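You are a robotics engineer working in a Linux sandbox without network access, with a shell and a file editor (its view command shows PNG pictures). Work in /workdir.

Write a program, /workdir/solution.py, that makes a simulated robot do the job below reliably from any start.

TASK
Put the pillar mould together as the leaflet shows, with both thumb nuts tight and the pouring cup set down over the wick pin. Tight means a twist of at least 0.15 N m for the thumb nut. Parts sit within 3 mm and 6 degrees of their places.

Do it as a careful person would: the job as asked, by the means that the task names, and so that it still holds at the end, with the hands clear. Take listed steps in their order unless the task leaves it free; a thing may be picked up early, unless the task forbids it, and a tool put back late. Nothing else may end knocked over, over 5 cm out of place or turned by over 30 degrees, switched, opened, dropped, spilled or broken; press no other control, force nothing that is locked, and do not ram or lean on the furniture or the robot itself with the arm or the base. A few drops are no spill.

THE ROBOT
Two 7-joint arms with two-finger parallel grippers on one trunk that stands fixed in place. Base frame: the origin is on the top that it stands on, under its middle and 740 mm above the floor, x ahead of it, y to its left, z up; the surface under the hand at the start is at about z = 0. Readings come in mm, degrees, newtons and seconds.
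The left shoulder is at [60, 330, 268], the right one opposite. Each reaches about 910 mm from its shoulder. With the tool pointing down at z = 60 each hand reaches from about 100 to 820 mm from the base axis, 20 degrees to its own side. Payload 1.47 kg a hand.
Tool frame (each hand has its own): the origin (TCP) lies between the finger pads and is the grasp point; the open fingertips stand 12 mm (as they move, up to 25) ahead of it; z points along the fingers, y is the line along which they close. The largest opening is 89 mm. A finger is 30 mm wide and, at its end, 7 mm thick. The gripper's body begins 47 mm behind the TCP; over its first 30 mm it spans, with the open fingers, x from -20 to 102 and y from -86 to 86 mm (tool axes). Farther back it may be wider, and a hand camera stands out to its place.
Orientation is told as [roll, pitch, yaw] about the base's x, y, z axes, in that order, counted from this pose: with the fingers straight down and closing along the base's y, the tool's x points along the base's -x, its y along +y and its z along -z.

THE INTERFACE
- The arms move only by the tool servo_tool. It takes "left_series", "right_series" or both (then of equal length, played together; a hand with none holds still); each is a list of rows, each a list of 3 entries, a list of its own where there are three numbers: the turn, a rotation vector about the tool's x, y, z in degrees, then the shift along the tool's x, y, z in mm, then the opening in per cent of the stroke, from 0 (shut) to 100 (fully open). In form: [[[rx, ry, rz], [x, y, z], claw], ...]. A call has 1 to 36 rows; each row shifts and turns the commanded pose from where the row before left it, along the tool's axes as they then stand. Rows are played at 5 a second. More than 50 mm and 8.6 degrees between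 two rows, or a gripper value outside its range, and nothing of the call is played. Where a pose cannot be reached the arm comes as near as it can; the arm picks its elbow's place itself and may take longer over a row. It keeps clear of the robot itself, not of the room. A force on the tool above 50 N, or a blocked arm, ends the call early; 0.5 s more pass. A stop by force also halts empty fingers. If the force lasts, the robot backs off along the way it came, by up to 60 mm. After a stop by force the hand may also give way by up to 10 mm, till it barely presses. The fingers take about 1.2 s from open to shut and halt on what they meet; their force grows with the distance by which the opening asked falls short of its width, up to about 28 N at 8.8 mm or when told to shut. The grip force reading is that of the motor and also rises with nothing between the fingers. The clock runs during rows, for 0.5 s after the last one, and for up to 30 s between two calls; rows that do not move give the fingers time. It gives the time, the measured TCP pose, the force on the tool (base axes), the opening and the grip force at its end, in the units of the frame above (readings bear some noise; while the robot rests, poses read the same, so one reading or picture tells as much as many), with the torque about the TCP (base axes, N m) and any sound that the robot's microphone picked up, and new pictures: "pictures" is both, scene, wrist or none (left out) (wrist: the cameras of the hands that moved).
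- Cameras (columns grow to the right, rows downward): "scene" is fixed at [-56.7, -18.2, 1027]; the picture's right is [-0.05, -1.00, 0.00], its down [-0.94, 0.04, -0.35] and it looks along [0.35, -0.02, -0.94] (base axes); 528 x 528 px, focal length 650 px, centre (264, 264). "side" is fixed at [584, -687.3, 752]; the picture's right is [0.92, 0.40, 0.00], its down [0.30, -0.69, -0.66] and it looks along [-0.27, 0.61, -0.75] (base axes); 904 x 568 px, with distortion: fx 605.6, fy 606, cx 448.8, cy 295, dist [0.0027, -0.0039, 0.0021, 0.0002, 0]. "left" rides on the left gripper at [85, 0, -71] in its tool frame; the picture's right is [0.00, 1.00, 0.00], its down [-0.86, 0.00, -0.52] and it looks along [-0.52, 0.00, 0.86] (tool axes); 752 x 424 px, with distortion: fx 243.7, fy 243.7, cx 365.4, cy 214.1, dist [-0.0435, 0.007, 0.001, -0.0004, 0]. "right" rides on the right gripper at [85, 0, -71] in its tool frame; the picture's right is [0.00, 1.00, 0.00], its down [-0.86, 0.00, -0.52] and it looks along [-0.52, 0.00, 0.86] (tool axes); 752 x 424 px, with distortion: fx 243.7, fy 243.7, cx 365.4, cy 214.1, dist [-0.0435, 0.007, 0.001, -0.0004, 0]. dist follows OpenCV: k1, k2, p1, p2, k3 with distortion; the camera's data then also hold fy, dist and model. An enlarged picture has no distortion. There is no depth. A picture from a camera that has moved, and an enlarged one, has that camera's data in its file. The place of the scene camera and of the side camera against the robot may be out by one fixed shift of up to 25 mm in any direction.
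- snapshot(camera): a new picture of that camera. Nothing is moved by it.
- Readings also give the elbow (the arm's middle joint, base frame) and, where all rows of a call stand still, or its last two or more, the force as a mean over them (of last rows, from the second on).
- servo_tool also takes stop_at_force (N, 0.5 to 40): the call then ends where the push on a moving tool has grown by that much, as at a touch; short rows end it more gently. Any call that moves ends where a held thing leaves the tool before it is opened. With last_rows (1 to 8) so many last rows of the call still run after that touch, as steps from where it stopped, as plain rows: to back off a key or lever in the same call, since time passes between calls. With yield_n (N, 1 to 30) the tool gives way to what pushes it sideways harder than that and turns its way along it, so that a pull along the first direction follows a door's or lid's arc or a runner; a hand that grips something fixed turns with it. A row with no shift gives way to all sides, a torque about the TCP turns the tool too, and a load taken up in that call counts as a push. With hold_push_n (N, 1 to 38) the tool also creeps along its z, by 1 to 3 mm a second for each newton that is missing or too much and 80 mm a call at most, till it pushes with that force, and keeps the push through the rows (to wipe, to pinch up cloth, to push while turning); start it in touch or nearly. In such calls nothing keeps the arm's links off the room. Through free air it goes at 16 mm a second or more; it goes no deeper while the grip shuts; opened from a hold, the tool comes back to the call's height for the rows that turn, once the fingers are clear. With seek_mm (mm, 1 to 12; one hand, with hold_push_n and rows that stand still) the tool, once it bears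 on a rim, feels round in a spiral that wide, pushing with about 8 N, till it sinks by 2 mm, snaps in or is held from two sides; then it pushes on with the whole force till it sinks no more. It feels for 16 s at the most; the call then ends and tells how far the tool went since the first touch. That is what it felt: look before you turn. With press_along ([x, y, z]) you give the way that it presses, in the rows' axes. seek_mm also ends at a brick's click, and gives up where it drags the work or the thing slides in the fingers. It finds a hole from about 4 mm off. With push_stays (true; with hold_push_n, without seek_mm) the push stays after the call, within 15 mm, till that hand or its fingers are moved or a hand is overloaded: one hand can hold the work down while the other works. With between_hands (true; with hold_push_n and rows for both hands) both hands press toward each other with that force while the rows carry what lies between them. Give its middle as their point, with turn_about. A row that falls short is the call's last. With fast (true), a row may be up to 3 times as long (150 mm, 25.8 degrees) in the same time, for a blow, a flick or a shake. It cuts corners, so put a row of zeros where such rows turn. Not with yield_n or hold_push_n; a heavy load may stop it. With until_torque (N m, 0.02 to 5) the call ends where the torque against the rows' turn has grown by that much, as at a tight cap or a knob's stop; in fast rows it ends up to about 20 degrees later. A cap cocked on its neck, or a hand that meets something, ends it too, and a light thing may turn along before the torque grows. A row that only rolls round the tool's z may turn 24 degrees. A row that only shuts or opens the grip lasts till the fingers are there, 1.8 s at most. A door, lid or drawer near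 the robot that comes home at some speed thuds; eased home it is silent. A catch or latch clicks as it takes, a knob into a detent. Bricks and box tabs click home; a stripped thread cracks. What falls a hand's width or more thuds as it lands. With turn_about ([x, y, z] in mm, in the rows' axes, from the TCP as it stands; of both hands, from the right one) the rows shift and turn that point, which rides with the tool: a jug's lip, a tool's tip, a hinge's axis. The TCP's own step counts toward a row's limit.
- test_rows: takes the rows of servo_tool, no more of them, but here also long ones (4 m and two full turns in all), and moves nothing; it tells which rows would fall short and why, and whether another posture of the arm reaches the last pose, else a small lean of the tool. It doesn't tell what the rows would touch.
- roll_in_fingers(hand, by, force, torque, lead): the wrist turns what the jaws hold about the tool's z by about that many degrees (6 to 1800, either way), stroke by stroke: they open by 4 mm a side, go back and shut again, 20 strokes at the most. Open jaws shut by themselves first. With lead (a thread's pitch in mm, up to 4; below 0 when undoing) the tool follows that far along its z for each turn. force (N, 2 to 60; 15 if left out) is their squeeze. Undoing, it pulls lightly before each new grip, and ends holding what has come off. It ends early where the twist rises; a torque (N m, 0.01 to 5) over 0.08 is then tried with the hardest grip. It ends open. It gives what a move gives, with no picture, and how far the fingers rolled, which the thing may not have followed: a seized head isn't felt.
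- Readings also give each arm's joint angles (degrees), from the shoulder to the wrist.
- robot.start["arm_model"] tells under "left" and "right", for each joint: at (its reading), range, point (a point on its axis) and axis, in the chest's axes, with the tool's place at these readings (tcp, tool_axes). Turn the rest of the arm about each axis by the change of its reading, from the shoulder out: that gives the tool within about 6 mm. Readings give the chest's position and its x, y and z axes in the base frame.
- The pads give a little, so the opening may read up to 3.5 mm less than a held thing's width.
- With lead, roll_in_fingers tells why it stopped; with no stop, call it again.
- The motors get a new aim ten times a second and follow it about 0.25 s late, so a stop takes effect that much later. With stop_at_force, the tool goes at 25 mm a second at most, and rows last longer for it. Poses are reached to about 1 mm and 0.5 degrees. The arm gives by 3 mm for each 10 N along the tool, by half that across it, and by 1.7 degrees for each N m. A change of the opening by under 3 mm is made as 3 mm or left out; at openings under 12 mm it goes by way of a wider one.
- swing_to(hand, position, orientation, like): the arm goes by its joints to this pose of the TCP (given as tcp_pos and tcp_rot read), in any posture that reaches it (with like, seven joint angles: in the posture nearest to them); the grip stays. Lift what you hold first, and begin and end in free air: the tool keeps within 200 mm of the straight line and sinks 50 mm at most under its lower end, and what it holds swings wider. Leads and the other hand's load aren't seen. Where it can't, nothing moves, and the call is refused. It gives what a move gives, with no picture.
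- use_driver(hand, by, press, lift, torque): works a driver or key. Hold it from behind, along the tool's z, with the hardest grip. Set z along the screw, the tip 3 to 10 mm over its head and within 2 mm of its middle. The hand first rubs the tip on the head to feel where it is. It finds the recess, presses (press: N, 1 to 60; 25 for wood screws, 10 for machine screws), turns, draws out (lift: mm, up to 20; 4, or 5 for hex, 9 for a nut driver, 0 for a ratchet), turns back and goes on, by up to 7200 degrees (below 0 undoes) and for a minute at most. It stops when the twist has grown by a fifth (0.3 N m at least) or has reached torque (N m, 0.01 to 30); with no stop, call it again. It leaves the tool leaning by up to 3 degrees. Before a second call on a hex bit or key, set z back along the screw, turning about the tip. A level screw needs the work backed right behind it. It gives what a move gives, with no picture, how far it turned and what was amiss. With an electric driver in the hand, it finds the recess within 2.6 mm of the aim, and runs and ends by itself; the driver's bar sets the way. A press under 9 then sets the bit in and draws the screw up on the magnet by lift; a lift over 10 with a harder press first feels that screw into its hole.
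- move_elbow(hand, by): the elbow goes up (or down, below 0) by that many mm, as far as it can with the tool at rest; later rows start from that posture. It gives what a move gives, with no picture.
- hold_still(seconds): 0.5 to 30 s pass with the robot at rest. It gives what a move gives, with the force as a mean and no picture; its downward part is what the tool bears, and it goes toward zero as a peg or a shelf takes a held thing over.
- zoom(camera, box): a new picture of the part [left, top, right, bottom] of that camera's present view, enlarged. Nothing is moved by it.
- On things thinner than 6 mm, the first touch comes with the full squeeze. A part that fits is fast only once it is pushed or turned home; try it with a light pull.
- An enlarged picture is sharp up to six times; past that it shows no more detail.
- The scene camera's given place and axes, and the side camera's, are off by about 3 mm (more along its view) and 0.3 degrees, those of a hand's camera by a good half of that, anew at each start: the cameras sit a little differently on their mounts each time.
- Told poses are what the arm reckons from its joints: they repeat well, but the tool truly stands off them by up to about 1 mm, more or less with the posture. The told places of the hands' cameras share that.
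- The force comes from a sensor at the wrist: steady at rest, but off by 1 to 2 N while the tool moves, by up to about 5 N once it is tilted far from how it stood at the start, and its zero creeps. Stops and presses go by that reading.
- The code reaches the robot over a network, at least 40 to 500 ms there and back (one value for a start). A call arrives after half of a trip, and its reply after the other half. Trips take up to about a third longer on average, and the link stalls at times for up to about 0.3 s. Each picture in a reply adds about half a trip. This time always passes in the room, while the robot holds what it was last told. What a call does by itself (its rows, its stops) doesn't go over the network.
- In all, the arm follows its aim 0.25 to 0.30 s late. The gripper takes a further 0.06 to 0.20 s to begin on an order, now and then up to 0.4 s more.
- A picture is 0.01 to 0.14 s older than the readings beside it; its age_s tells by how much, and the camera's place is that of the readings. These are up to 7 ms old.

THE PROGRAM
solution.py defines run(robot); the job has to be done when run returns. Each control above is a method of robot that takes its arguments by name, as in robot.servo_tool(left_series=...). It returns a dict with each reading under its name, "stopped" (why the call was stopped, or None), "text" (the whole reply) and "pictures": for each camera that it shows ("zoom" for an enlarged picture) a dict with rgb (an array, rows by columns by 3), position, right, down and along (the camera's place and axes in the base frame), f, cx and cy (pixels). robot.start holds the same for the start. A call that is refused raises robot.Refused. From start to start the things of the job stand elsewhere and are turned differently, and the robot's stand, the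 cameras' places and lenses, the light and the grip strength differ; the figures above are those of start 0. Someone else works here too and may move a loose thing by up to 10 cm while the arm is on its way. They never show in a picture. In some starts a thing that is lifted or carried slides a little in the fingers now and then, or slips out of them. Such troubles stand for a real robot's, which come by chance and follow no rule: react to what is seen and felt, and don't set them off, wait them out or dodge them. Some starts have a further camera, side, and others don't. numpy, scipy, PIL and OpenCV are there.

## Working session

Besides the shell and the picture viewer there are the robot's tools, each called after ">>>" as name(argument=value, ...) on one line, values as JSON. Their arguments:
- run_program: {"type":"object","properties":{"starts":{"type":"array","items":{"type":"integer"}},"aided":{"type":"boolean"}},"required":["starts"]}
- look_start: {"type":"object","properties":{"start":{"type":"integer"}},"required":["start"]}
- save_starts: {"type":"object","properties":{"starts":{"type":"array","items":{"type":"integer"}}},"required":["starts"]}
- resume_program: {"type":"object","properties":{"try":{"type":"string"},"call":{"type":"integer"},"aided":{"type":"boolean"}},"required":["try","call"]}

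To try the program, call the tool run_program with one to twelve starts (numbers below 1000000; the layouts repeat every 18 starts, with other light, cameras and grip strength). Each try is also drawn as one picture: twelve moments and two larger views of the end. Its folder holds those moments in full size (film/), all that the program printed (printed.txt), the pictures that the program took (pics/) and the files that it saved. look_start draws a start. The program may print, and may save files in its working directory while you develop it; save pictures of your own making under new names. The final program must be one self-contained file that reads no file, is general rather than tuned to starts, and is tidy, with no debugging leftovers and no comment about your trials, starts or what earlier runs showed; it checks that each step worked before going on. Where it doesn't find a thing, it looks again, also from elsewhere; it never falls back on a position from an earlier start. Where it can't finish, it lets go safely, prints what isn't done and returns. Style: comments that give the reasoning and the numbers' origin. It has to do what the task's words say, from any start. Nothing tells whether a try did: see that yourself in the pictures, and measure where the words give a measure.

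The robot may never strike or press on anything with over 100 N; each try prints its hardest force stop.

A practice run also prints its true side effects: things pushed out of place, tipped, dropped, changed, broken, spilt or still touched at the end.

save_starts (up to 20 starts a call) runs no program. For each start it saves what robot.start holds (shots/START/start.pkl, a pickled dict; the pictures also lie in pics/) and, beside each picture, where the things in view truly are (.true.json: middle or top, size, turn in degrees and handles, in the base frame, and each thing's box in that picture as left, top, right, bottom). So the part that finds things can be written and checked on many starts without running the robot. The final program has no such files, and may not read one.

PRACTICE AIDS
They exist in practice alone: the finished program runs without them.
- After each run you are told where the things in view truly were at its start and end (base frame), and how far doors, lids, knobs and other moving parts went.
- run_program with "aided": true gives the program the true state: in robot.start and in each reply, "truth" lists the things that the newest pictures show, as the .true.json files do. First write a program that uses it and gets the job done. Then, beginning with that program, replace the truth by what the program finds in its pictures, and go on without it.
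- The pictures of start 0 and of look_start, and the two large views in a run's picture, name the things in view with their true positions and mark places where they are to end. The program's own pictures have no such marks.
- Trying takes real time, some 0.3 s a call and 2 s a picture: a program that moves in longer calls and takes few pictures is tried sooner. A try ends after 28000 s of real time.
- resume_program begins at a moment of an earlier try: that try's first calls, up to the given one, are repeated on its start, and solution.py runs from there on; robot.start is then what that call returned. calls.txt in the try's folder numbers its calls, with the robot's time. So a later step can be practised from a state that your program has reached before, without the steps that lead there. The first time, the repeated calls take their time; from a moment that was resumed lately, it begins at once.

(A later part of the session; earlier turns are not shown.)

>>> run_program(starts=[31,32,33,34,35,36], aided=true)

```text
start 31: the program ran to its end; ended at 965 s after 901 calls; force stops 0; side effects: none; picture: runs/028_start31/film.png
truly, at the start (base frame, mm): wick pin middle [413.0, 30.0, 75.0], turned -90.0 degrees; mould half middle [250.0, 44.0, 49.0], turned -134.0 degrees; mould half middle [261.0, -30.0, 49.0], turned 138.0 degrees; clamp collar middle [298.0, -340.0, 21.0], turned -90.0 degrees; top plate middle [403.0, -340.0, 21.0], turned -90.0 degrees; pouring cup middle [356.0, 197.0, 25.0], turned -131.0 degrees; thumb nut middle [514.0, -170.0, 16.0], turned -23.0 degrees; thumb nut middle [531.0, -376.0, 16.0], turned 132.0 degrees; pillar mould leaflet middle [640.0, -120.0, 133.0], turned -90.0 degrees; mould base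 middle [363.0, -120.0, 70.0], turned -90.0 degrees; grey work board middle [373.0, -120.0, 17.0], turned -90.0 degrees
truly, at the end (base frame, mm): wick pin middle [365.0, -119.0, 75.0], turned -89.0 degrees; mould half middle [374.0, -120.0, 67.0], turned -90.0 degrees; mould half middle [352.0, -120.0, 67.0], turned 90.0 degrees; clamp collar middle [363.0, -121.0, 71.0], turned -90.0 degrees; top plate middle [363.0, -125.0, 134.0], turned 89.0 degrees; pouring cup middle [356.0, 197.0, 25.0], turned -131.0 degrees; thumb nut middle [514.0, -170.0, 16.0], turned -23.0 degrees; thumb nut middle [531.0, -376.0, 16.0], turned 132.0 degrees
DROP clamp collar at [ 311. -321.  204.]
Setback while trying to fit the clamp collar: the clamp collar has slipped out of the fingers.
Setback while trying to fit the clamp collar: the right arm has no posture for a pose.
DROP top plate at [ 344. -115.  204.]
Setback while trying to fit the top plate: the top plate is not on its seat.
Setback while trying to fit the top plate: the mould base is not where it was.
Setback while trying to fit the clamp collar: the mould base is not where it was.
Setback while trying to fit the clamp collar: the mould base is not where it was.
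Setback while trying to fit the clamp collar: the mould base is not where it was.
Setback while trying to fit the clamp collar: the mould base is not where it was.
Setback while trying to fit the clamp collar: the mould base is not where it was.
Setback while trying to fit the clamp collar: the mould base is not where it was.
Setback while trying to fit the clamp collar: the mould base is not where it was.
Setback while trying to fit the clamp collar: the mould base is not where it was.
Setback while trying to fit the clamp collar: the mould base is not where it was.
Setback while trying to fit the clamp collar: the mould base is not where it was.
Setback while trying to fit the clamp collar: the mould base is not where it was.
Setback while trying to fit the clamp collar: the mould base is not where it was.
Setback while trying to fit the clamp collar: the mould base is not where it was.
Setback while trying to fit the clamp collar: the mould base is not where it was.
Setback while trying to fit the clamp collar: the mould base is not where it was.
Giving up: too many setbacks. Not done: fit the first mould half, fit the top plate, fit the first thumb nut, tighten the first thumb nut, fit the second thumb nut, tighten the second thumb nut, fit the pouring cup, check the wick pin.
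cpu 96 pictures 472 calls 901

start 32: the program ran to its end; ended at 2671 s after 1614 calls; force stops 0; side effects: none; picture: runs/028_start32/film.png
truly, at the start (base frame, mm): wick pin middle [363.0, 230.0, 75.0], turned -90.0 degrees; mould half middle [185.0, 273.0, 49.0], turned -46.0 degrees; mould half middle [167.0, 145.0, 49.0], turned -90.0 degrees; clamp collar middle [248.0, -140.0, 21.0], turned -90.0 degrees; top plate middle [353.0, -140.0, 21.0], turned -90.0 degrees; pouring cup middle [374.0, 393.0, 25.0], turned -141.0 degrees; thumb nut middle [412.0, 14.0, 16.0], turned -101.0 degrees; thumb nut middle [434.0, -247.0, 16.0], turned -142.0 degrees; mould base middle [313.0, 80.0, 70.0], turned -90.0 degrees; grey work board middle [323.0, 80.0, 17.0], turned -90.0 degrees; pillar mould leaflet middle [595.0, 104.0, 133.0], turned -89.0 degrees
truly, at the end (base frame, mm): wick pin middle [316.0, 82.0, 74.0], turned -90.0 degrees; mould half middle [325.0, 80.0, 67.0], turned -90.0 degrees; mould half middle [302.0, 80.0, 67.0], turned 90.0 degrees; clamp collar middle [313.0, 80.0, 71.0], turned -90.0 degrees; top plate middle [325.0, 87.0, 125.0], turned 82.0 degrees; pouring cup middle [374.0, 393.0, 25.0], turned -141.0 degrees; thumb nut middle [412.0, 14.0, 16.0], turned -101.0 degrees; thumb nut middle [434.0, -247.0, 16.0], turned -142.0 degrees
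DROP clamp collar at [ 254. -148.  204.]
Setback while trying to fit the clamp collar: the clamp collar has slipped out of the fingers.
DROP top plate at [336. 102. 204.]
Setback while trying to fit the top plate: the top plate is not on its seat.
Setback while trying to fit the clamp collar: the clamp collar is not to be found.
Setback while trying to fit the top plate: the top plate is not where it was.
Setback while trying to fit the top plate: no hand gets at the top plate.
Setback while trying to fit the top plate: the mould base is not where it was.
Setback while trying to fit the top plate: the top plate is not to be found.
Setback while trying to fit the top plate: the top plate is not where it was.
Setback while trying to fit the top plate: the mould base is not where it was.
Setback while trying to fit the top plate: the top plate is not to be found.
Setback while trying to fit the top plate: the mould base is not where it was.
Giving up: the top plate is not to be found. Not done: fit the top plate, fit the first thumb nut, tighten the first thumb nut, fit the second thumb nut, tighten the second thumb nut, fit the pouring cup, check the wick pin.
cpu 281 pictures 563 calls 1486

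start 33: the program ran to its end; ended at 775 s after 623 calls; force stops 0; side effects: none; picture: runs/028_start33/film.png
truly, at the start (base frame, mm): wick pin middle [363.0, 230.0, 75.0], turned -90.0 degrees; mould half middle [182.0, -72.0, 49.0], turned -128.0 degrees; mould half middle [149.0, 13.0, 17.0], turned -15.0 degrees; clamp collar middle [248.0, -140.0, 21.0], turned -90.0 degrees; top plate middle [353.0, -140.0, 21.0], turned -90.0 degrees; pouring cup middle [425.0, 397.0, 25.0], turned 158.0 degrees; thumb nut middle [436.0, -7.0, 16.0], turned 72.0 degrees; thumb nut middle [467.0, -246.0, 16.0], turned -60.0 degrees; pillar mould leaflet middle [590.0, 80.0, 133.0], turned -90.0 degrees; mould base middle [313.0, 80.0, 70.0], turned -90.0 degrees; grey work board middle [323.0, 80.0, 17.0], turned -90.0 degrees
truly, at the end (base frame, mm): wick pin middle [315.0, 81.0, 75.0], turned -91.0 degrees; mould half middle [324.0, 80.0, 67.0], turned -90.0 degrees; mould half middle [302.0, 79.0, 67.0], turned 90.0 degrees; clamp collar middle [230.0, 106.0, 13.0], turned -100.0 degrees; top plate middle [353.0, -140.0, 21.0], turned -90.0 degrees; pouring cup middle [425.0, 397.0, 25.0], turned 158.0 degrees; thumb nut middle [436.0, -7.0, 16.0], turned 72.0 degrees; thumb nut middle [467.0, -246.0, 16.0], turned -60.0 degrees
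DROP clamp collar at [291.  37. 204.]
Setback while trying to fit the clamp collar: the clamp collar is not on its seat.
Setback while trying to fit the clamp collar: no hand gets at the clamp collar.
Setback while trying to fit the clamp collar: no hand gets at the clamp collar.
Setback while trying to fit the clamp collar: no hand gets at the clamp collar.
Setback while trying to fit the clamp collar: no hand gets at the clamp collar.
Setback while trying to fit the clamp collar: no hand gets at the clamp collar.
Setback while trying to fit the clamp collar: no hand gets at the clamp collar.
Setback while trying to fit the clamp collar: no hand gets at the clamp collar.
Setback while trying to fit the clamp collar: no hand gets at the clamp collar.
Setback while trying to fit the clamp collar: no hand gets at the clamp collar.
Setback while trying to fit the clamp collar: no hand gets at the clamp collar.
Setback while trying to fit the clamp collar: no hand gets at the clamp collar.
Setback while trying to fit the clamp collar: no hand gets at the clamp collar.
Setback while trying to fit the clamp collar: no hand gets at the clamp collar.
Setback while trying to fit the clamp collar: no hand gets at the clamp collar.
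Setback while trying to fit the clamp collar: no hand gets at the clamp collar.
Setback while trying to fit the clamp collar: no hand gets at the clamp collar.
Giving up: too many setbacks. Not done: fit the clamp collar, fit the top plate, fit the first thumb nut, tighten the first thumb nut, fit the second thumb nut, tighten the second thumb nut, fit the pouring cup, check the wick pin.
cpu 83 pictures 316 calls 623

start 34: the program ran to its end; ended at 1289 s after 670 calls; force stops 0; side effects: none; picture: runs/028_start34/film.png
truly, at the start (base frame, mm): wick pin middle [363.0, 130.0, 75.0], turned -90.0 degrees; mould half middle [205.0, 46.0, 49.0], turned 154.0 degrees; mould half middle [186.0, 189.0, 49.0], turned -45.0 degrees; clamp collar middle [248.0, -240.0, 21.0], turned -90.0 degrees; top plate middle [353.0, -240.0, 21.0], turned -90.0 degrees; pouring cup middle [410.0, 225.0, 25.0], turned -105.0 degrees; thumb nut middle [447.0, -15.0, 16.0], turned 105.0 degrees; thumb nut middle [471.0, -273.0, 16.0], turned 17.0 degrees; mould base middle [313.0, -20.0, 70.0], turned -90.0 degrees; grey work board middle [323.0, -20.0, 17.0], turned -90.0 degrees; pillar mould leaflet middle [601.0, -59.0, 133.0], turned -90.0 degrees
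truly, at the end (base frame, mm): wick pin middle [313.0, -20.0, 75.0], turned -121.0 degrees; mould half middle [324.0, -20.0, 67.0], turned -90.0 degrees; mould half middle [302.0, -20.0, 67.0], turned 90.0 degrees; clamp collar middle [313.0, -20.0, 71.0], turned -90.0 degrees; top plate middle [313.0, -20.0, 111.0], turned -90.0 degrees; pouring cup middle [313.0, -20.0, 124.0], turned 25.0 degrees; thumb nut middle [313.0, -76.0, 122.0], turned -94.0 degrees; thumb nut middle [313.0, 36.0, 122.0], turned 90.0 degrees
DROP clamp collar at [290. -45. 204.]
Setback while trying to fit the clamp collar: the clamp collar is not on its seat.
DROP top plate at [ 345. -194.  205.]
Setback while trying to fit the top plate: the top plate has slipped out of the fingers.
DROP pouring cup at [306.   3. 219.]
Setback while trying to fit the pouring cup: the pouring cup is not on its seat.
Setback while trying to fit the pouring cup: the pouring cup is not where it was.
The mould is put together, both nuts are tight and the cup is on.
cpu 59 pictures 182 calls 670

start 35: the program ran to its end; ended at 672 s after 580 calls; force stops 0; side effects: none; picture: runs/028_start35/film.png
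truly, at the start (base frame, mm): wick pin middle [363.0, 80.0, 75.0], turned -90.0 degrees; mould half middle [266.0, 268.0, 49.0], turned 75.0 degrees; mould half middle [172.0, -18.0, 49.0], turned 160.0 degrees; clamp collar middle [248.0, -290.0, 21.0], turned -90.0 degrees; top plate middle [353.0, -290.0, 21.0], turned -90.0 degrees; pouring cup middle [274.0, 169.0, 25.0], turned 178.0 degrees; thumb nut middle [435.0, -76.0, 16.0], turned 118.0 degrees; thumb nut middle [357.0, -392.0, 16.0], turned -23.0 degrees; mould base middle [313.0, -70.0, 70.0], turned -90.0 degrees; pillar mould leaflet middle [594.0, -70.0, 133.0], turned -89.0 degrees; grey work board middle [323.0, -70.0, 17.0], turned -90.0 degrees
truly, at the end (base frame, mm): wick pin middle [311.0, -70.0, 75.0], turned -121.0 degrees; mould half middle [302.0, -70.0, 67.0], turned 89.0 degrees; mould half middle [325.0, -70.0, 67.0], turned -90.0 degrees; clamp collar middle [242.0, -65.0, 26.0], turned -90.0 degrees; top plate middle [353.0, -290.0, 21.0], turned -90.0 degrees; pouring cup middle [274.0, 169.0, 25.0], turned 178.0 degrees; thumb nut middle [435.0, -76.0, 16.0], turned 118.0 degrees; thumb nut middle [357.0, -392.0, 16.0], turned -23.0 degrees
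Setback while trying to fit the second mould half: the left arm has no posture for a pose.
Setback while trying to fit the second mould half: the left arm has no posture for a pose.
DROP clamp collar at [319. -33. 204.]
Setback while trying to fit the clamp collar: the clamp collar is not on its seat.
Setback while trying to fit the clamp collar: no hand gets at the clamp collar.
Setback while trying to fit the clamp collar: no hand gets at the clamp collar.
Setback while trying to fit the clamp collar: no hand gets at the clamp collar.
Setback while trying to fit the clamp collar: no hand gets at the clamp collar.
Setback while trying to fit the clamp collar: no hand gets at the clamp collar.
Setback while trying to fit the clamp collar: no hand gets at the clamp collar.
Setback while trying to fit the clamp collar: no hand gets at the clamp collar.
Setback while trying to fit the clamp collar: no hand gets at the clamp collar.
Setback while trying to fit the clamp collar: no hand gets at the clamp collar.
Setback while trying to fit the clamp collar: no hand gets at the clamp collar.
Setback while trying to fit the clamp collar: no hand gets at the clamp collar.
Setback while trying to fit the clamp collar: no hand gets at the clamp collar.
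Setback while trying to fit the clamp collar: no hand gets at the clamp collar.
Setback while trying to fit the clamp collar: no hand gets at the clamp collar.
Setback while trying to fit the clamp collar: no hand gets at the clamp collar.
Setback while trying to fit the clamp collar: no hand gets at the clamp collar.
Giving up: too many setbacks. Not done: fit the clamp collar, fit the top plate, fit the first thumb nut, tighten the first thumb nut, fit the second thumb nut, tighten the second thumb nut, fit the pouring cup, check the wick pin.
cpu 61 pictures 297 calls 580

start 36: the program ran to its end; ended at 1277 s after 633 calls; force stops 0; side effects: none; picture: runs/028_start36/film.png
truly, at the start (base frame, mm): wick pin middle [413.0, 80.0, 75.0], turned -90.0 degrees; mould half middle [295.0, 269.0, 49.0], turned 142.0 degrees; mould half middle [234.0, -104.0, 49.0], turned -166.0 degrees; clamp collar middle [298.0, -290.0, 21.0], turned -90.0 degrees; top plate middle [403.0, -290.0, 21.0], turned -90.0 degrees; pouring cup middle [461.0, 184.0, 25.0], turned 28.0 degrees; thumb nut middle [457.0, -33.0, 16.0], turned 145.0 degrees; thumb nut middle [491.0, -408.0, 16.0], turned 124.0 degrees; mould base middle [363.0, -70.0, 70.0], turned -90.0 degrees; grey work board middle [373.0, -70.0, 17.0], turned -90.0 degrees; pillar mould leaflet middle [646.0, -57.0, 133.0], turned -90.0 degrees
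truly, at the end (base frame, mm): wick pin middle [363.0, -70.0, 75.0], turned -121.0 degrees; mould half middle [352.0, -70.0, 67.0], turned 90.0 degrees; mould half middle [374.0, -70.0, 67.0], turned -90.0 degrees; clamp collar middle [363.0, -70.0, 71.0], turned 90.0 degrees; top plate middle [363.0, -69.0, 111.0], turned -90.0 degrees; pouring cup middle [363.0, -70.0, 124.0], turned -47.0 degrees; thumb nut middle [363.0, -14.0, 122.0], turned 72.0 degrees; thumb nut middle [363.0, -126.0, 122.0], turned 137.0 degrees
DROP clamp collar at [342. -83. 204.]
Setback while trying to fit the clamp collar: the clamp collar is not on its seat.
Setback while trying to fit the clamp collar: the clamp collar has slipped out of the fingers.
DROP top plate at [ 401. -273.  204.]
Setback while trying to fit the top plate: the top plate has slipped out of the fingers.
DROP pouring cup at [342. -58. 218.]
Setback while trying to fit the pouring cup: the pouring cup is not on its seat.
The mould is put together, both nuts are tight and the cup is on.
cpu 41 pictures 172 calls 633
```

```bash
cd /workdir && ls && wc -l src/*.py && cat build.sh && cat L && cat D
```

```text
D
L
build.sh
dbg.py
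dev.py
drop.py
e.py
ed.py
exp_base.py
k1.py
m1.pkl
m1.py
m1f.py
m2.py
meas.py
mont.py
o1.txt
o2.txt
pics
runs
shots
solution.py
src
src_015
start0
t1.py
t10.py
t11.py
t12.py
t13.py
t2.py
t3.py
t4.py
t5.py
t6.py
t7.py
t8.py
t9.py
v
vt.py
xp1.py
xp2.py
   116 src/10_head.py
   247 src/20_shapes.py
   551 src/30_vision.py
   255 src/40_motion.py
   393 src/50_bench.py
   121 src/60_rig.py
   374 src/70_scout.py
   340 src/80_job.py
  2397 total
#!/bin/bash
cd /workdir
python3 - "$@" <<'PY'
import glob,sys
text="\n\n\n".join(open(f).read().strip("\n") for f in sorted(glob.glob("src/*.py")))+"\n"
for extra in sys.argv[1:]: text+=open(extra+".py").read()
open("solution.py","w").write(text); compile(text,"solution.py","exec"); print(len(text.splitlines()),"lines")
PY
#!/bin/bash
# L run_start [grep pattern] [cols] : compact log
r=${1%_*}; s=${1#*_}; [ "$r" = "$1" ] && s='*'
d=$(ls -d /workdir/runs/$(printf %03d $r)_start$s | head -1); shift
grep -vE "swing<|move<travel|set_opening<pick.*F\(-?0\.[0-9],-?0\.[0-9],-?0\.[0-9]\).*w(2[12]|6[3-9]|7[0-9]|4[23])" $d/log.txt | grep -E "${1:-.}" | cut -c1-${2:-200}
#!/bin/bash
# D '{"top plate":1}' over_mould stop_after : build with forced drops
cd /workdir; sed -i "s/^DROPS = .*/DROPS = $1/; s/^OVER_MOULD = .*/OVER_MOULD = ${2:-0.5}/; s/^STOP_AFTER = .*/STOP_AFTER = ${3:-99}/" drop.py; ./build.sh dbg drop
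```

```bash
cd /workdir && cat src/70_scout.py
```

```text
# ----------------------------------------------------------------------------------------
# The leaflet's steps
# ----------------------------------------------------------------------------------------

class Step:
    """One part of the leaflet. seats are its equally good poses in the base's frame; entry is
    how far above its seat it first meets the mould; push is the force that seats it."""

    def __init__(self, name, shape, seats, entry, push):
        self.name, self.shape, self.seats, self.entry, self.push = name, shape, seats, entry, push


def at_level(z, step, x=0.0):
    """Seats at z above the pocket's floor, turned in steps of so many degrees."""
    return [shift(x, 0, POCKET_FLOOR + z) @ spin for spin in around(step)]


HOLE_DEPTH = 15.0    # of the pin's hole, as felt with the pin
THREAD_LENGTH = 6.5  # a nut drops freely to this far above the plate, as counted in turns
# The pocket is 1.2 mm wider than both halves; they share that play.
HALF_SEATS = [seat @ shift(0, 0.25, 0) for seat in at_level(0, 180)]
# The collar lies on the halves' shoulders, the plate on their tops, the cup 7 deep in the plate.
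STEPS = [
    Step("wick pin", PIN, at_level(-HOLE_DEPTH, 30), HOLE_DEPTH, 4),
    Step("first mould half", HALF, HALF_SEATS, 8, 8),
    Step("second mould half", HALF, HALF_SEATS, 8, 8),
    Step("clamp collar", COLLAR, at_level(40, 180), 40, 8),
    Step("top plate", PLATE, at_level(80, 180), 23, 8),
    Step("first thumb nut", NUT, at_level(88 + THREAD_LENGTH, 30, STUD_SPAN), 8.5, 10),
    Step("second thumb nut", NUT, at_level(88 + THREAD_LENGTH, 30, -STUD_SPAN), 8.5, 10),
    Step("pouring cup", CUP, at_level(81, 30), 29, 4),
]


# ----------------------------------------------------------------------------------------
# Finding things
# ----------------------------------------------------------------------------------------

class Scout:
    """Keeps the picture of the bench up to date."""

    def __init__(self, rig):
        self.rig, self.bench, self.hands = rig, rig.bench, rig.hands
        self.disproved = []  # parts as they were wrongly thought to lie
        self.patches = []    # (colour, place) of what the last survey could not make out
        self.vain_hunts = 0

    def look_out(self, lookout):
        # A hand that has reached across to the other's side has to make way first.
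        for hand in sorted(self.hands, key=lambda hand: hand.side * hand.pose[1, 3]):
            self.rig.travel(hand, hand.own(*lookout))
            if hand.claw < 100:  # shut fingers stand in the middle of the picture
                hand.set_opening(STROKE)
        return {hand: hand.look_around() for hand in self.hands}

    @staticmethod
    def likely_places(model, views, area):
        """The best few (hand, guess) for a part that is known by its edges alone."""
        guesses = [(score, hand, guess) for hand, view in views.items()
                   for score, guess in poses_by_edges(model, view, area)]
        for _, hand, guess in sorted(guesses, key=lambda item: -item[0])[:5]:
            yield hand, guess

    def find_base(self):
        """Make sure that the base is where it was, or else find it."""
        bench, model = self.bench, Part(BASE, shift(0, 0, BOARD_TOP))
        for lookout in LOOKOUTS:
            views = self.look_out(lookout)
            for hand, guess in itertools.chain(
                    [(hand, bench.base) for hand in views if bench.base],
                    self.likely_places(model, views, (160, -350, 600, 350))):
                stack = [Part(step.shape, guess.pose @ seat) for step, seat in bench.fitted.items()]
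                base, share = fit(guess, [hand.look_at(guess.corners, 20)], RESTING, 8, stack)
                if share > 0.5:
                    bench.set_base(resting(BASE, turn(Z, heading(base.pose[:3, 0])), base.middle,
                                           BOARD_TOP))
                    return
        raise GiveUp("the mould base is not to be seen")

    def calibrate(self, hand):
        """Find how the camera sits on the hand, from three sides of the base, which stays put."""
        views = self.rig.look_round(hand, self.bench.base.skin[::20], 8)
        if len(views) < 3:
            raise Setback(f"the {hand.name} hand does not get round the mould base")
        base, share = fit(self.bench.base, views, LEVEL, 8, calibrate=hand.camera)
        if share < 0.6:
            hand.camera.fix = np.eye(4)
            raise Setback("the pictures of the base do not agree")
        self.bench.set_base(base)

    def sight_base(self, hand, *on_it):
        """Measure the base from where the hand is: it may have been shifted, and the arm's
        small errors vary with its posture."""
        bench = self.bench
        view = hand.look_at(bench.base.skin[::20], 8)
        held = [hand.load.at(view.tool)] if hand.load else []
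        others = [*bench.parts(without=bench.base), *held, *on_it]
        base, share = fit(bench.base, [view], LEVEL, 3, others)
        if share < 0.8:
            base, share = max((base, share), fit(bench.base, [view], LEVEL, 12, others),
                              key=lambda result: result[1])
        if share < 0.5:
            raise Setback("the mould base is not where it was")
        bench.set_base(base)
        return view

    def look_over_mould(self):
        """Bring the nearer hand to where it sees the mould well, unless one is there."""
        middle = self.bench.base.middle
        hand = min(self.hands, key=lambda hand: math.dist(place(hand.pose), middle))
        if math.dist(place(hand.pose), (*middle[:2], 195)) > 70 or hand.pose[2, 2] > -0.95:
            self.rig.park(hand.other)
            self.rig.go_across(hand, middle, hand.pose)
        return hand

    def sight_pin(self):
        """The wick pin, which may lean by 2 degrees in its hole, and two views of it."""
        bench, hand = self.bench, self.look_over_mould()
        first, first_base = self.sight_base(hand), bench.base.pose
        self.rig.go_across(hand, bench.base.middle, hand.pose)
        views = [first, self.sight_base(hand)]
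        first.told = bench.base.pose @ inverse(first_base) @ first.told  # now both agree on the base
        foot, others = place(bench.in_mould(STEPS[0]).pose), bench.parts(without=STEPS[0])
        pin, _ = max((fit(Part(PIN, shift(foot) @ turn(X, a) @ turn(Y, b)), views,
                          (0.1, 0.1, 0.1, 0.7, 0.7, 0.1), 2.2, others, frame=shift(foot))
                      for a, b in itertools.product((0, 0.9, -0.9, 1.8, -1.8), repeat=2)
                      if math.hypot(a, b) < 2.2),
                     key=lambda result: result[1])
        return pin, views

    def pin_is_down(self):
        """Whether the wick pin ends where it should, and not a hole's depth higher."""
        pin, views = self.sight_pin()
        others = self.bench.parts(without=STEPS[0])
        high, _ = fit(pin.moved(shift(HOLE_DEPTH * pin.axis)), views, (1,) * 6, 1.8, others)
        beyond = np.concatenate([edges.hits(high.pose)[edges.local[:, 2] > PIN_LENGTH - 11] for edges
                                 in (Edges(high, view, others, 0.7, False) for view in views)])
        return beyond.sum() < 0.75 * max(len(beyond), 20)

    def missing(self, shape):
        return (sum(step.shape is shape for step in STEPS)
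                - sum(part.shape is shape for part in self.bench.parts()))

    def survey(self):
        """Find the loose parts, from one lookout after the other till none is missing."""
        known, self.bench.loose, self.patches = self.bench.loose, [], []
        for lookout in LOOKOUTS:
            views = self.look_out(lookout)
            known = [part for part in known if not self.recognise(part, views)]
            self.patches += [(part.shape.colour, part.middle) for part in known]
            self.find_stand(views)
            self.find_coloured(views)
            self.find_plate(views)
            if not any(self.missing(step.shape) for step in STEPS):
                return

    def review(self, part, views, reach):
        """A part's pose after new views, and the share of its edges that these bear out."""
        others = self.bench.parts(without=part)
        found, share = refit(part, part.views + views, reach, others)
        if part.views:
            found.views, share = part.views, fit(found, views, (0.5,) * 6, 1.8, others)[1]
        return found, share

    def recognise(self, part, views):
        """Whether the part is seen to lie as it did; it is then noted."""
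        for hand in sorted(views, key=lambda hand: math.dist(views[hand].eye, part.middle)):
            if self.missing(part.shape):
                found, share = self.review(part, [hand.look_at(part.corners, 10)], 4)
                if share > (0.6 if part.shape is PIN else 0.75):
                    self.note(found)
                    return True
        return False

    def fits_in(self, part):
        """Whether there is room for the part there, above the table and beside the known ones."""
        bench = self.bench
        return part.middle[2] > bench.support(part.middle) - 2 and not any(
            other.shape.contains(apply(inverse(other.pose), part.skin)).mean() > 0.3
            or other.shape is part.shape and math.dist(other.middle, part.middle) < 10
            for other in bench.parts())

    def note(self, part):
        """Add a part to the loose ones, unless that place is taken by a known one."""
        bench = self.bench
        if not self.missing(part.shape) or not self.fits_in(part):
            return
        if part.shape in (PIN, COLLAR, PLATE) and part.tilt > 90:  # both ways up are alike
            part.turn_over()
        part.pose = bench.bedded(part)
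        bench.loose.append(part)
        if part.shape in (COLLAR, PLATE) and not bench.fitted:  # these are laid out on two bars
            for x in (42, -42):
                bar = Part(BAR, at_height(levelled(part).pose @ shift(x, 0, 0), BOARD_TOP))
                if all(math.dist(bar.middle, prop.middle) > 10 for prop in bench.props):
                    bench.props.append(bar)

    def glimpse(self, part):
        """Note a part that one picture suggests, unless a closer look has disproved that before."""
        if not any(other.shape is part.shape and math.dist(other.middle, part.middle) < 15
                   for other in self.disproved):
            self.note(part)

    def search_area(self):
        x, y = place(self.bench.site)[:2]
        return 60, y - 480, x + 240, y + 480

    def find_stand(self, views):
        """Find the wick pin in its stand, 3 mm above the board. The stand is fixed to that."""
        def holds_pin(stand):
            return self.recognise(Part(PIN, stand.pose @ shift(0, 0, 3)), views)

        props, model = self.bench.props, Part(STAND, shift(0, 0, BOARD_TOP))
        known = [prop for prop in props if prop.shape is STAND]
        if known:
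            holds_pin(known[0])
        elif self.missing(PIN):
            for hand, guess in self.likely_places(model, views, self.search_area()):
                stand, share = fit(guess, [hand.look_at(guess.corners, 20)], LEVEL, 6)
                props.append(stand)  # it hides the pin's foot
                if share > 0.6 and holds_pin(stand):
                    return
                props.remove(stand)

    def find_coloured(self, views):
        bench = self.bench
        for shapes, z in (([HALF], 40), ([COLLAR], 20), ([NUT, CUP], 20)):
            tried = []
            while any(map(self.missing, shapes)):
                spots = [(math.dist(point, view.eye), hand, point) for hand, view in views.items()
                         for point, area in blobs(view, shapes[0].colour, z, bench.parts())
                         if area > 100 and bench.may_hold_a_part(point)
                         and all(h is not hand or math.dist(point, p) > 10 for h, p in tried)]
                if not spots:
                    break
                _, hand, point = min(spots, key=lambda spot: spot[0])
                tried.append((hand, point))
                view = hand.look_at(point, shapes[-1].radius + 25)
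                part, score = max((pose_by_colour(shape, [view], point[:2], bench.support,
                                                  bench.parts()) for shape in shapes),
                                  key=lambda result: result[1])
                if score > 0.62:
                    self.glimpse(part)
                else:
                    self.patches.append((shapes[0].colour, point))

    def find_plate(self, views):
        """The plate is as grey as the board, so it is known by its edges alone."""
        if not self.missing(PLATE):
            return
        model = Part(PLATE, shift(0, 0, BOARD_TOP + 4))  # on its bars or on the board
        for hand, guess in self.likely_places(model, views, self.search_area()):
            if self.missing(PLATE):
                part, share = fit(guess, [hand.look_at(guess.corners, 20)], (10, 10, 6, 2, 2, 10),
                                  6, self.bench.parts())
                if share > 0.6:
                    self.glimpse(part)

    def examine(self, shape, spot, radius, guesses=()):
        """Look all round a spot for a part that may lie any way at all, and then all round
        what is found there, more closely. True if that shows the part."""
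        known, points, margin = self.bench.parts(), [np.r_[spot[:2], 40]], radius
        for least_share in (0.5, 0.6):
            spot, views = np.mean(points, axis=0), []
            for hand in sorted(self.hands, key=lambda hand: -hand.side * spot[1]):
                if len(views) < 2:
                    views += self.rig.look_round(hand, points, margin)
            if len(views) < 2:
                return False
            guesses = [*guesses, *search(shape, views, self.bench, spot, radius)]
            results = [refit(guess, views, 4, known) for guess in guesses if self.fits_in(guess)]
            for part, share in sorted(results, key=lambda result: -result[1]):
                part, ends = slid_along(part, views, known) if shape is PIN else (part, True)
                if ends and share > least_share and self.bench.bears(part):
                    break
            else:
                return False
            points, margin, radius, guesses = part.corners, 25, shape.radius + 25, [part]
        part, _ = refit(part, views, 2, known)
        part.views = views
        self.note(part)
        return part in self.bench.loose

    def hunt(self, shape):
        """Search closely where a part was lost, where its colour shows, and then everywhere."""
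        bench, searched = self.bench, []
        spots = [hand.lost_at for hand in self.hands if hand.lost_at is not None]
        for hand in self.hands:
            hand.lost_at = None
        spots += [point for colour, point in self.patches if colour == shape.colour]
        spots += [apply(bench.site, (x, y, 0))
                  for y in (0, -170) for x in (0, 180, -180, 360, -360)]
        for spot in spots:
            if all(math.dist(spot[:2], other[:2]) > 50 for other in searched):
                searched.append(spot)
                if self.examine(shape, spot, 125):
                    return
        self.vain_hunts += 1

    def confirm(self, part, views, reach):
        """Refine a loose part's pose from close views. If they leave doubt, the part is looked
        for anew from all round, and False returned."""
        found, share = self.review(part, views, reach)
        # A part may be taken to lie tilted, and three in four of its edges still agree.
        if share > (0.5 if part.views or part.shape is PIN else 0.72 if found.tilt < 5 else 0.82):
            part.pose = self.bench.bedded(found)
            return True
        self.doubt(part, found)
        return False

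    def doubt(self, part, guess):
        """Forget how a loose part was thought to lie, and find it anew from all round."""
        self.bench.loose.remove(part)
        if not self.examine(part.shape, part.middle, part.shape.radius + 50, [guess]):
            self.disproved.append(part)
            raise Setback(f"the {part.shape.name} is not where it was")

    def sight_load(self, hand):
        """Measure how the load sits in the fingers now: it may have slid or pivoted."""
        load = hand.load
        skin = load.at(hand.pose).skin[::10]
        view = hand.look_at([skin, skin - 15 * Z], 8)
        pads, held = view.tool @ shift(0, 0, 15), view.tool @ load.pose @ load.squash()
        # A long thin pin looks the same at any depth, so it gets less leeway.
        spread = (0.3, 1, 0.3, 0.5, 0.1, 0.1) if load.shape is PIN else (3, 1, 3, 0.5, 5, 0.5)
        guesses = [(held, 1)] + [
            (shift(-drop * Z) @ pads @ turn(Y, angle) @ inverse(pads) @ held, 4)
            for angle in (0, 10, -10, 22, -22) for drop in (0, 5, -5, 10, -10, 17, 24)]
        best, best_share = None, 0.45
        for guess, reach in guesses:
            part, share = fit(Part(load.shape, guess), [view], spread, reach, self.bench.parts(),
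                              frame=pads)
            if share > best_share + 0.03:
                best, best_share = part, share
            if share > 0.78:
                break
        if best:
            load.pose = inverse(view.tool) @ best.pose @ inverse(load.squash())
        elif load.shape is not PIN:  # held crosswise, the pin hides behind the fingers
            raise Setback(f"the {load.shape.name} is not in the fingers as it should be")

    def inspect(self, step, seat):
        """Check that the step's part is on that seat, and keep account of it.

        The limits leave a third of the task's 3 mm and 6 degrees to the pictures' error.
        """
        bench, hand = self.bench, self.look_over_mould()
        bench.fitted.pop(step, None)
        self.sight_base(hand, Part(step.shape, bench.base.pose @ seat))
        guess, others = Part(step.shape, bench.base.pose @ seat), bench.parts()
        views = [hand.look_at(guess.corners, 10)]
        for attempt in range(3):
            if attempt == 1:
                views.append(self.rig.look_across(hand, guess, hand.pose))
            if attempt == 2:
                part, share = fit(guess, views, FREE, 12, others)
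            elif step.shape is PIN:
                part, share = refit(guess, views, 3, others)
            else:
                part, share = fit(guess, views, (2, 2, 2, 2, 2, 2), 3, others)
            if step.shape is NUT:  # it may sit anywhere on its thread
                top = step.seats[0][2, 3]
                seat = at_height(seat, np.clip(part.pose[2, 3] - BOARD_TOP,
                                               top - THREAD_LENGTH, top))
            nominal = Part(step.shape, bench.base.pose @ seat)
            error = rotation_vector(inverse(nominal.pose) @ part.pose)[:3 - step.shape.is_round]
            limit = 3 if step.shape is PIN else 2  # the cup will set a leaning pin upright
            if (share > 0.6 and math.dist(part.middle, nominal.middle) < limit
                    and np.linalg.norm(error) < 4):
                bench.fitted[step] = seat
                return True
        if share > 0.6:
            self.note(part)
        return False
```

```bash
cd /workdir && cat src/80_job.py
```

```text
# ----------------------------------------------------------------------------------------
# The job
# ----------------------------------------------------------------------------------------

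TIGHT = 0.21  # N m: the task's 0.15 with room for the sensor's error; much more makes the pads slip
MOST_SETBACKS = 16  # at any one task
MOST_HUNTS = 3  # searches of the whole bench that find nothing
RUN_UP = 20.0  # the fingers go this far along their own length to a part, and from it
# Where a part does not go in, it is tried at these offsets: along the line of sight, in
# which the pictures are least sure, and across it. Each chamfer takes up about 1.5 mm.
POKES = [(0, 0), (1.5, 0), (-1.5, 0), (0, 1.5), (0, -1.5), (3.2, 0), (-3.2, 0), (0, 3), (0, -3)]


class Job:
    def __init__(self, robot):
        self.robot, self.rig = robot, Rig(robot)
        self.scout, self.bench, self.hands = Scout(self.rig), self.rig.bench, self.rig.hands
        self.calibrated = self.checked = False
        self.unsure = False  # whether things may have moved since they were last looked over
        self.tight = set()  # of steps

    def tasks(self):
        """What is left to do, in the leaflet's order: (words, action, its arguments)."""
        tasks = [] if self.calibrated else [("find the parts", self.get_bearings)]
        for step in STEPS:
            if step not in self.bench.fitted:
                tasks.append((f"fit the {step.name}", self.fit_part, step))
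            if step.shape is NUT and step not in self.tight:
                tasks.append((f"tighten the {step.name}", self.tighten, step))
        return tasks + ([] if self.checked else [("check the wick pin", self.check_pin)])

    def run(self):
        try:
            self.work()
            print("The mould is put together, both nuts are tight and the cup is on.")
        except GiveUp as reason:
            print(f"Giving up: {reason}. Not done: {', '.join(task[0] for task in self.tasks())}.")
        self.withdraw()

    def work(self):
        setbacks, mending = collections.Counter(), False
        while self.tasks():
            words, action, *arguments = self.tasks()[0]
            try:
                if mending:
                    self.recover()
                    mending = False
                else:
                    action(*arguments)
            except (Setback, self.robot.Refused) as setback:
                print(f"Setback while trying to {words}: {setback}.")
                mending = True
                self.unsure |= (not isinstance(setback, OutOfReach)
                                or any(hand.load for hand in self.hands))
                setbacks[words] += 1
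                if setbacks[words] > MOST_SETBACKS:
                    raise GiveUp("too many setbacks") from None

    # -- tasks ----------------------------------------------------------------------------

    def get_bearings(self):
        self.scout.find_base()
        for hand in self.hands[::-1]:
            self.scout.calibrate(hand)
        self.bench.site, self.calibrated = self.bench.base.pose, True
        self.scout.survey()

    def fit_part(self, step):
        lean = np.zeros(3)  # of the wick pin's top, over which the cup has to go
        if step.shape is CUP:
            lean[:2] = self.scout.sight_pin()[0].axis[:2] * PIN_LENGTH
        hand, seat = self.fetch(step)
        try:
            self.insert(hand, step, seat, lean)
        except Setback:
            # A part that slips out right over its place may well land on it.
            hand.rest(1.5)
            if hand.load or math.dist(place(hand.pose)[:2], place(self.bench.base.pose)[:2]) > 70:
                raise
        self.release(hand)
        if not self.scout.inspect(step, seat):
            raise Setback(f"the {step.name} is not on its seat")

    def tighten(self, step):
        """Run the nut down its stud till it takes the torque, and check that it is down."""
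        bench, seat = self.bench, shift(0, 0, -THREAD_LENGTH) @ step.seats[0]
        down, planner = Part(NUT, bench.base.pose @ seat), Planner(bench, without=step)
        hand, grasp = min(itertools.product(self.hands, grasps_from_above(NUT)), key=lambda way:
                          planner.cost(way[0], down, way[1])
                          + math.dist(place(way[0].pose), down.middle) / 100)
        self.rig.park(hand.other)
        self.rig.swing_over(hand, down.pose @ grasp.pose)
        hand.set_opening(grasp.width + 12)
        height = bench.fitted[step][2, 3] - seat[2, 3]
        for _ in range(8):  # a call makes about two and a half turns
            self.scout.sight_base(hand)  # the strokes may walk the mould over the board
            lowest = place(bench.base.pose @ seat @ grasp.pose)
            if height < THREAD_LENGTH - 2:  # well on its thread: lean toward where the mould stood
                back = place(bench.site @ seat @ grasp.pose) - lowest
                lowest += unit(back) * np.clip(np.linalg.norm(back) - 0.7, 0, 1)
            # The fingers follow the thread down, but have to stay clear of the plate.
            tool = pointing_down(lowest + max(height, 2) * Z, heading(-hand.aim[:3, 0]))
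            hand.move(at_height(tool, hand.aim[2, 3]))
            if not hand.feel(tool, 6):
                raise Setback(f"the fingers touched something beside the {step.name}")
            tight = hand.roll(1800, TIGHT)
            height = hand.pose[2, 3] - lowest[2]
            if tight:
                break
        self.rig.rise(hand)
        if not (self.scout.inspect(step, seat) and tight
                and bench.fitted[step][2, 3] < seat[2, 3] + 2):
            raise Setback(f"the {step.name} has not come down tight on the plate")
        if step.name.startswith("second"):  # it has drawn the plate down: try the first again
            self.tight.clear()
        self.tight.add(step)

    def check_pin(self):
        """The cup slides on the wick pin, and must not have drawn it up."""
        if not self.scout.pin_is_down():
            self.bench.fitted.pop(STEPS[0])
            raise GiveUp("the wick pin has been drawn out of its hole")
        self.checked = True

    # -- fetching -------------------------------------------------------------------------

    def free_seats(self, step):
        taken = [apply(pose, step.shape.middle) for done, pose in self.bench.fitted.items()
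                 if done.shape is step.shape]
        return [seat for seat in step.seats
                if all(math.dist(apply(seat, step.shape.middle), spot) > 10 for spot in taken)]

    def plan(self, step, parts):
        """The best (cost, hand, grasp, seat, part) for the step; no hand if there is none."""
        def fitting(part, seats):
            return *Planner(self.bench, part).fitting(self.hands, part, seats), part

        seats = self.free_seats(step)
        if step.shape is HALF and len(parts) == len(seats) == 2:
            # The wrists turn less than a full turn, so it matters which half goes on which side.
            pairs = [[fitting(part, [seat]) for part, seat in zip(parts, order)]
                     for order in (seats, seats[::-1])]
            plans = min(pairs, key=lambda pair: sum(min(plan[0], 50) for plan in pair))
        else:
            plans = [fitting(part, seats) for part in parts]
        return min(plans, key=lambda plan: plan[0])

    def fetch(self, step):
        """Take a part for the step, standing it up first if need be. Returns hand and seat."""
        for _ in range(6):
            parts = [part for part in self.bench.loose if part.shape is step.shape]
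            if not parts:
                trouble = Setback if self.scout.vain_hunts < MOST_HUNTS else GiveUp
                raise trouble(f"the {step.name} is not to be found")
            # One that has fallen on the mould would be in the other's way.
            parts = [part for part in parts if self.bench.on_mould(part)] or parts
            _, hand, grasp, seat, part = self.plan(step, parts)
            if hand is None and step.shape is PIN and part.tilt > 70:  # its ends are alike
                part.turn_over()
                _, hand, grasp, seat, part = self.plan(step, parts)
            if hand is None:
                self.stage(parts)
            elif self.pick(hand, part, grasp):
                return hand, seat
        raise Setback(f"the {step.name} does not come to lie so that it can be fitted")

    def stage(self, parts):
        for part in sorted(parts, key=lambda part: part.tilt):
            plan = Planner(self.bench, part).staging(self.hands, part)
            if plan:
                hand, grasp, goal = plan
                if self.pick(hand, part, grasp):
                    self.set_down(hand, goal.pose, settled(goal))
                return
        for part in parts:
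            if not part.views:
                return self.scout.doubt(part, part)
        for hand in self.hands:  # what failed before deserves another chance now
            hand.shunned.clear()
        raise Setback(f"no hand gets at the {parts[0].shape.name}")

    def pick(self, hand, part, grasp):
        """Look at the part closely and take it; False if it lies so that the grasp won't do."""
        def tool(back=0.0):
            pose = part.pose @ grasp.pose
            if angle_between(pose[:3, 2], -Z) < 2.5:  # no more than the error of the pictures
                pose = about(place(pose), least_turn(pose[:3, 2], -Z)) @ pose
            return pose @ shift(0, 0, -back)

        def poised():
            """Above the part's top, from where the fingers come down and then go straight in."""
            gap = lowest_point(tool(RUN_UP)) - part.skin[:, 2].max()
            return shift(0, 0, max(0, 12 - gap)) @ tool(RUN_UP)

        def will_do():
            return (alike(tool(), planned, 15, 12)
                    and Planner(self.bench, part).room(tool(), grasp.width) > 0.5)

        name, planned = part.shape.name, tool()
        self.rig.park(hand.other)
        views = [self.rig.look_across(hand, part, tool())]
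        if not (self.scout.confirm(part, views, 8) and will_do()):
            return False
        self.rig.swing_over(hand, tool())
        hand.set_opening(grasp.width + PLAY)
        if not hand.feel(poised(), 4, step=10):
            hand.shunned.append(tool())
            raise Setback(f"something is in the way above the {name}")
        views.append(hand.look_at(part.corners, 10))
        if not (self.scout.confirm(part, views, 4) and will_do()):
            return False
        hand.move(poised())
        if hand.feel(tool(RUN_UP), 4):
            hand.feel(tool(), 4)
        if math.dist(place(hand.pose), place(tool())) > 3:
            hand.shunned.append(tool())
            raise Setback(f"the fingers touched something beside the {name}")
        if part.shape is PIN and part.tilt > 25 and not grasp.tip[:2].any():
            # The fingertips have to bear on what the pin lies on, or they ride over it.
            hand.feel(shift(0, 0, -5) @ hand.aim, 3)
            hand.play([shift(0, 0, -1.2) @ hand.aim])
        hand.set_opening(0)
        # A rubber half gives by 4 mm.
        if not max(grasp.width - 5.5, 1.5) < hand.width < grasp.width + 1.3:
            hand.set_opening(grasp.width + PLAY)
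            raise Setback(f"the fingers did not close on the {name}")
        hand.load = Load(part, grasp, hand.pose, hand.width)
        self.bench.loose.remove(part)
        if not hand.feel(shift(0, 0, 30) @ hand.aim, 15):
            raise Setback(f"the {name} does not come free")
        return True

    # -- placing --------------------------------------------------------------------------

    def insert(self, hand, step, seat, lean):
        bench = self.bench

        def tool(height, aside=0.0):
            return bench.base.pose @ seat @ shift(0, aside, height) @ inverse(hand.load.pose)

        def sight():
            self.scout.sight_load(hand)
            if hand.faces(place(bench.base.pose) + BASE_TOP * Z):  # a leaning hand may not
                self.scout.sight_base(hand)

        def lower(goal):
            """Straight over the goal first, then down to it."""
            hand.move(at_height(goal, max(goal[2, 3], hand.aim[2, 3])))
            if not hand.feel(goal, 4):
                raise Setback(f"the {step.name} touched something above its place")

        # A half comes down a little outward, clear of its mate.
        aside, hover = 3.0 * (step.shape is HALF), step.entry + 9
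        self.rig.swing_over(hand, tool(0, aside))
        sight()
        if step.shape is PIN:
            # How far the pin stands out of the fingers is felt on the floor beside its hole.
            lower(tool(hover + 20, 9))
            if hand.feel(tool(step.entry - 25, 9), 2):
                raise Setback("the wick pin does not reach the floor of the pocket")
            felt = at_height(hand.load.at(hand.pose).pose, BOARD_TOP + POCKET_FLOOR)
            hand.load.pose = inverse(hand.pose) @ felt
            hand.move(tool(hover, 9))
        lower(tool(hover, aside))
        ahead = unit((place(hand.pose @ hand.load.pose) - apply(hand.pose, CAMERA)) * (1, 1, 0))
        # A nut that hangs on its stud by friction drops to the thread once it is let go.
        gates = [(step.entry, 0, step.entry - 2.5 if step.shape is NUT else 1.5, np.eye(4))]
        if step.shape is CUP:
            # Over the pin's top first. From then on it stays on the pin, or it would draw it out.
            gates = [(step.entry, step.entry - 10, 1.5, shift(lean)), (7, 0, 1.5, np.eye(4))]
        for entry, end, tolerance, lead in gates:
            for along, across in POKES:
                sight()
                offset = lead @ shift(along * ahead + across * np.cross(Z, ahead))
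                bias = hand.home_in(offset @ tool(entry + 1.5), place(hand.load.pose), step.push)
                if bias is not None:
                    hand.feel(bias @ offset @ tool(end - 3), step.push, step=2.5)
                if hand.pose[2, 3] < tool(end + tolerance)[2, 3]:
                    break
                hand.move(at_height(hand.aim, tool(entry + 7.5)[2, 3]))
            else:
                if entry == step.entry:
                    raise Setback(f"the {step.name} does not go home")

    def set_down(self, hand, pose, result):
        """Lower the load toward that pose till it touches, and let go."""
        tool = pose @ inverse(hand.load.pose)
        self.rig.swing_over(hand, tool)
        hand.feel(shift(0, 0, -6) @ tool, 3)
        self.bench.loose.append(result)
        self.release(hand)

    def release(self, hand):
        if hand.load:
            width, hand.load = hand.load.grasp.width, None
            hand.set_opening(width + PLAY)
            hand.feel(hand.aim @ shift(0, 0, -RUN_UP - 10), 8, step=10)
        self.rig.rise(hand)

    # -- setbacks -------------------------------------------------------------------------

    def empty_hands(self):
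        """Put back what a hand still holds, and bring both up to the travelling height."""
        for hand in self.hands:
            if hand.load:
                origin = Part(hand.load.shape, hand.load.origin)
                self.set_down(hand, origin.pose, origin)
            self.rig.rise(hand)

    def recover(self):
        """Look everything over: a part may have landed on its seat, or knocked another one off."""
        self.empty_hands()
        scout, fitted = self.scout, self.bench.fitted
        if self.calibrated and self.unsure:
            scout.find_base()
            scout.survey()
            done = [step for step in STEPS if step in fitted]
            for step in [step for step in STEPS if step not in fitted][:1]:
                for seat in self.free_seats(step)[:1 + (step.shape is HALF)]:
                    if scout.missing(step.shape):
                        scout.inspect(step, seat)
                if scout.missing(step.shape) and scout.vain_hunts < MOST_HUNTS:
                    scout.hunt(step.shape)
            for step in done:
                if step.shape is done[-1].shape and not step.shape.is_round:
                    scout.inspect(step, fitted[step])
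        self.unsure = False

    def withdraw(self):
        """Leave with the hands empty and clear, whatever has happened."""
        for action in (self.empty_hands, self.empty_hands,
                       *(functools.partial(self.rig.park, hand) for hand in self.hands)):
            try:
                action()
            except (Setback, self.robot.Refused) as setback:
                print(f"Setback while withdrawing: {setback}.")


def run(robot):
    Job(robot).run()
```

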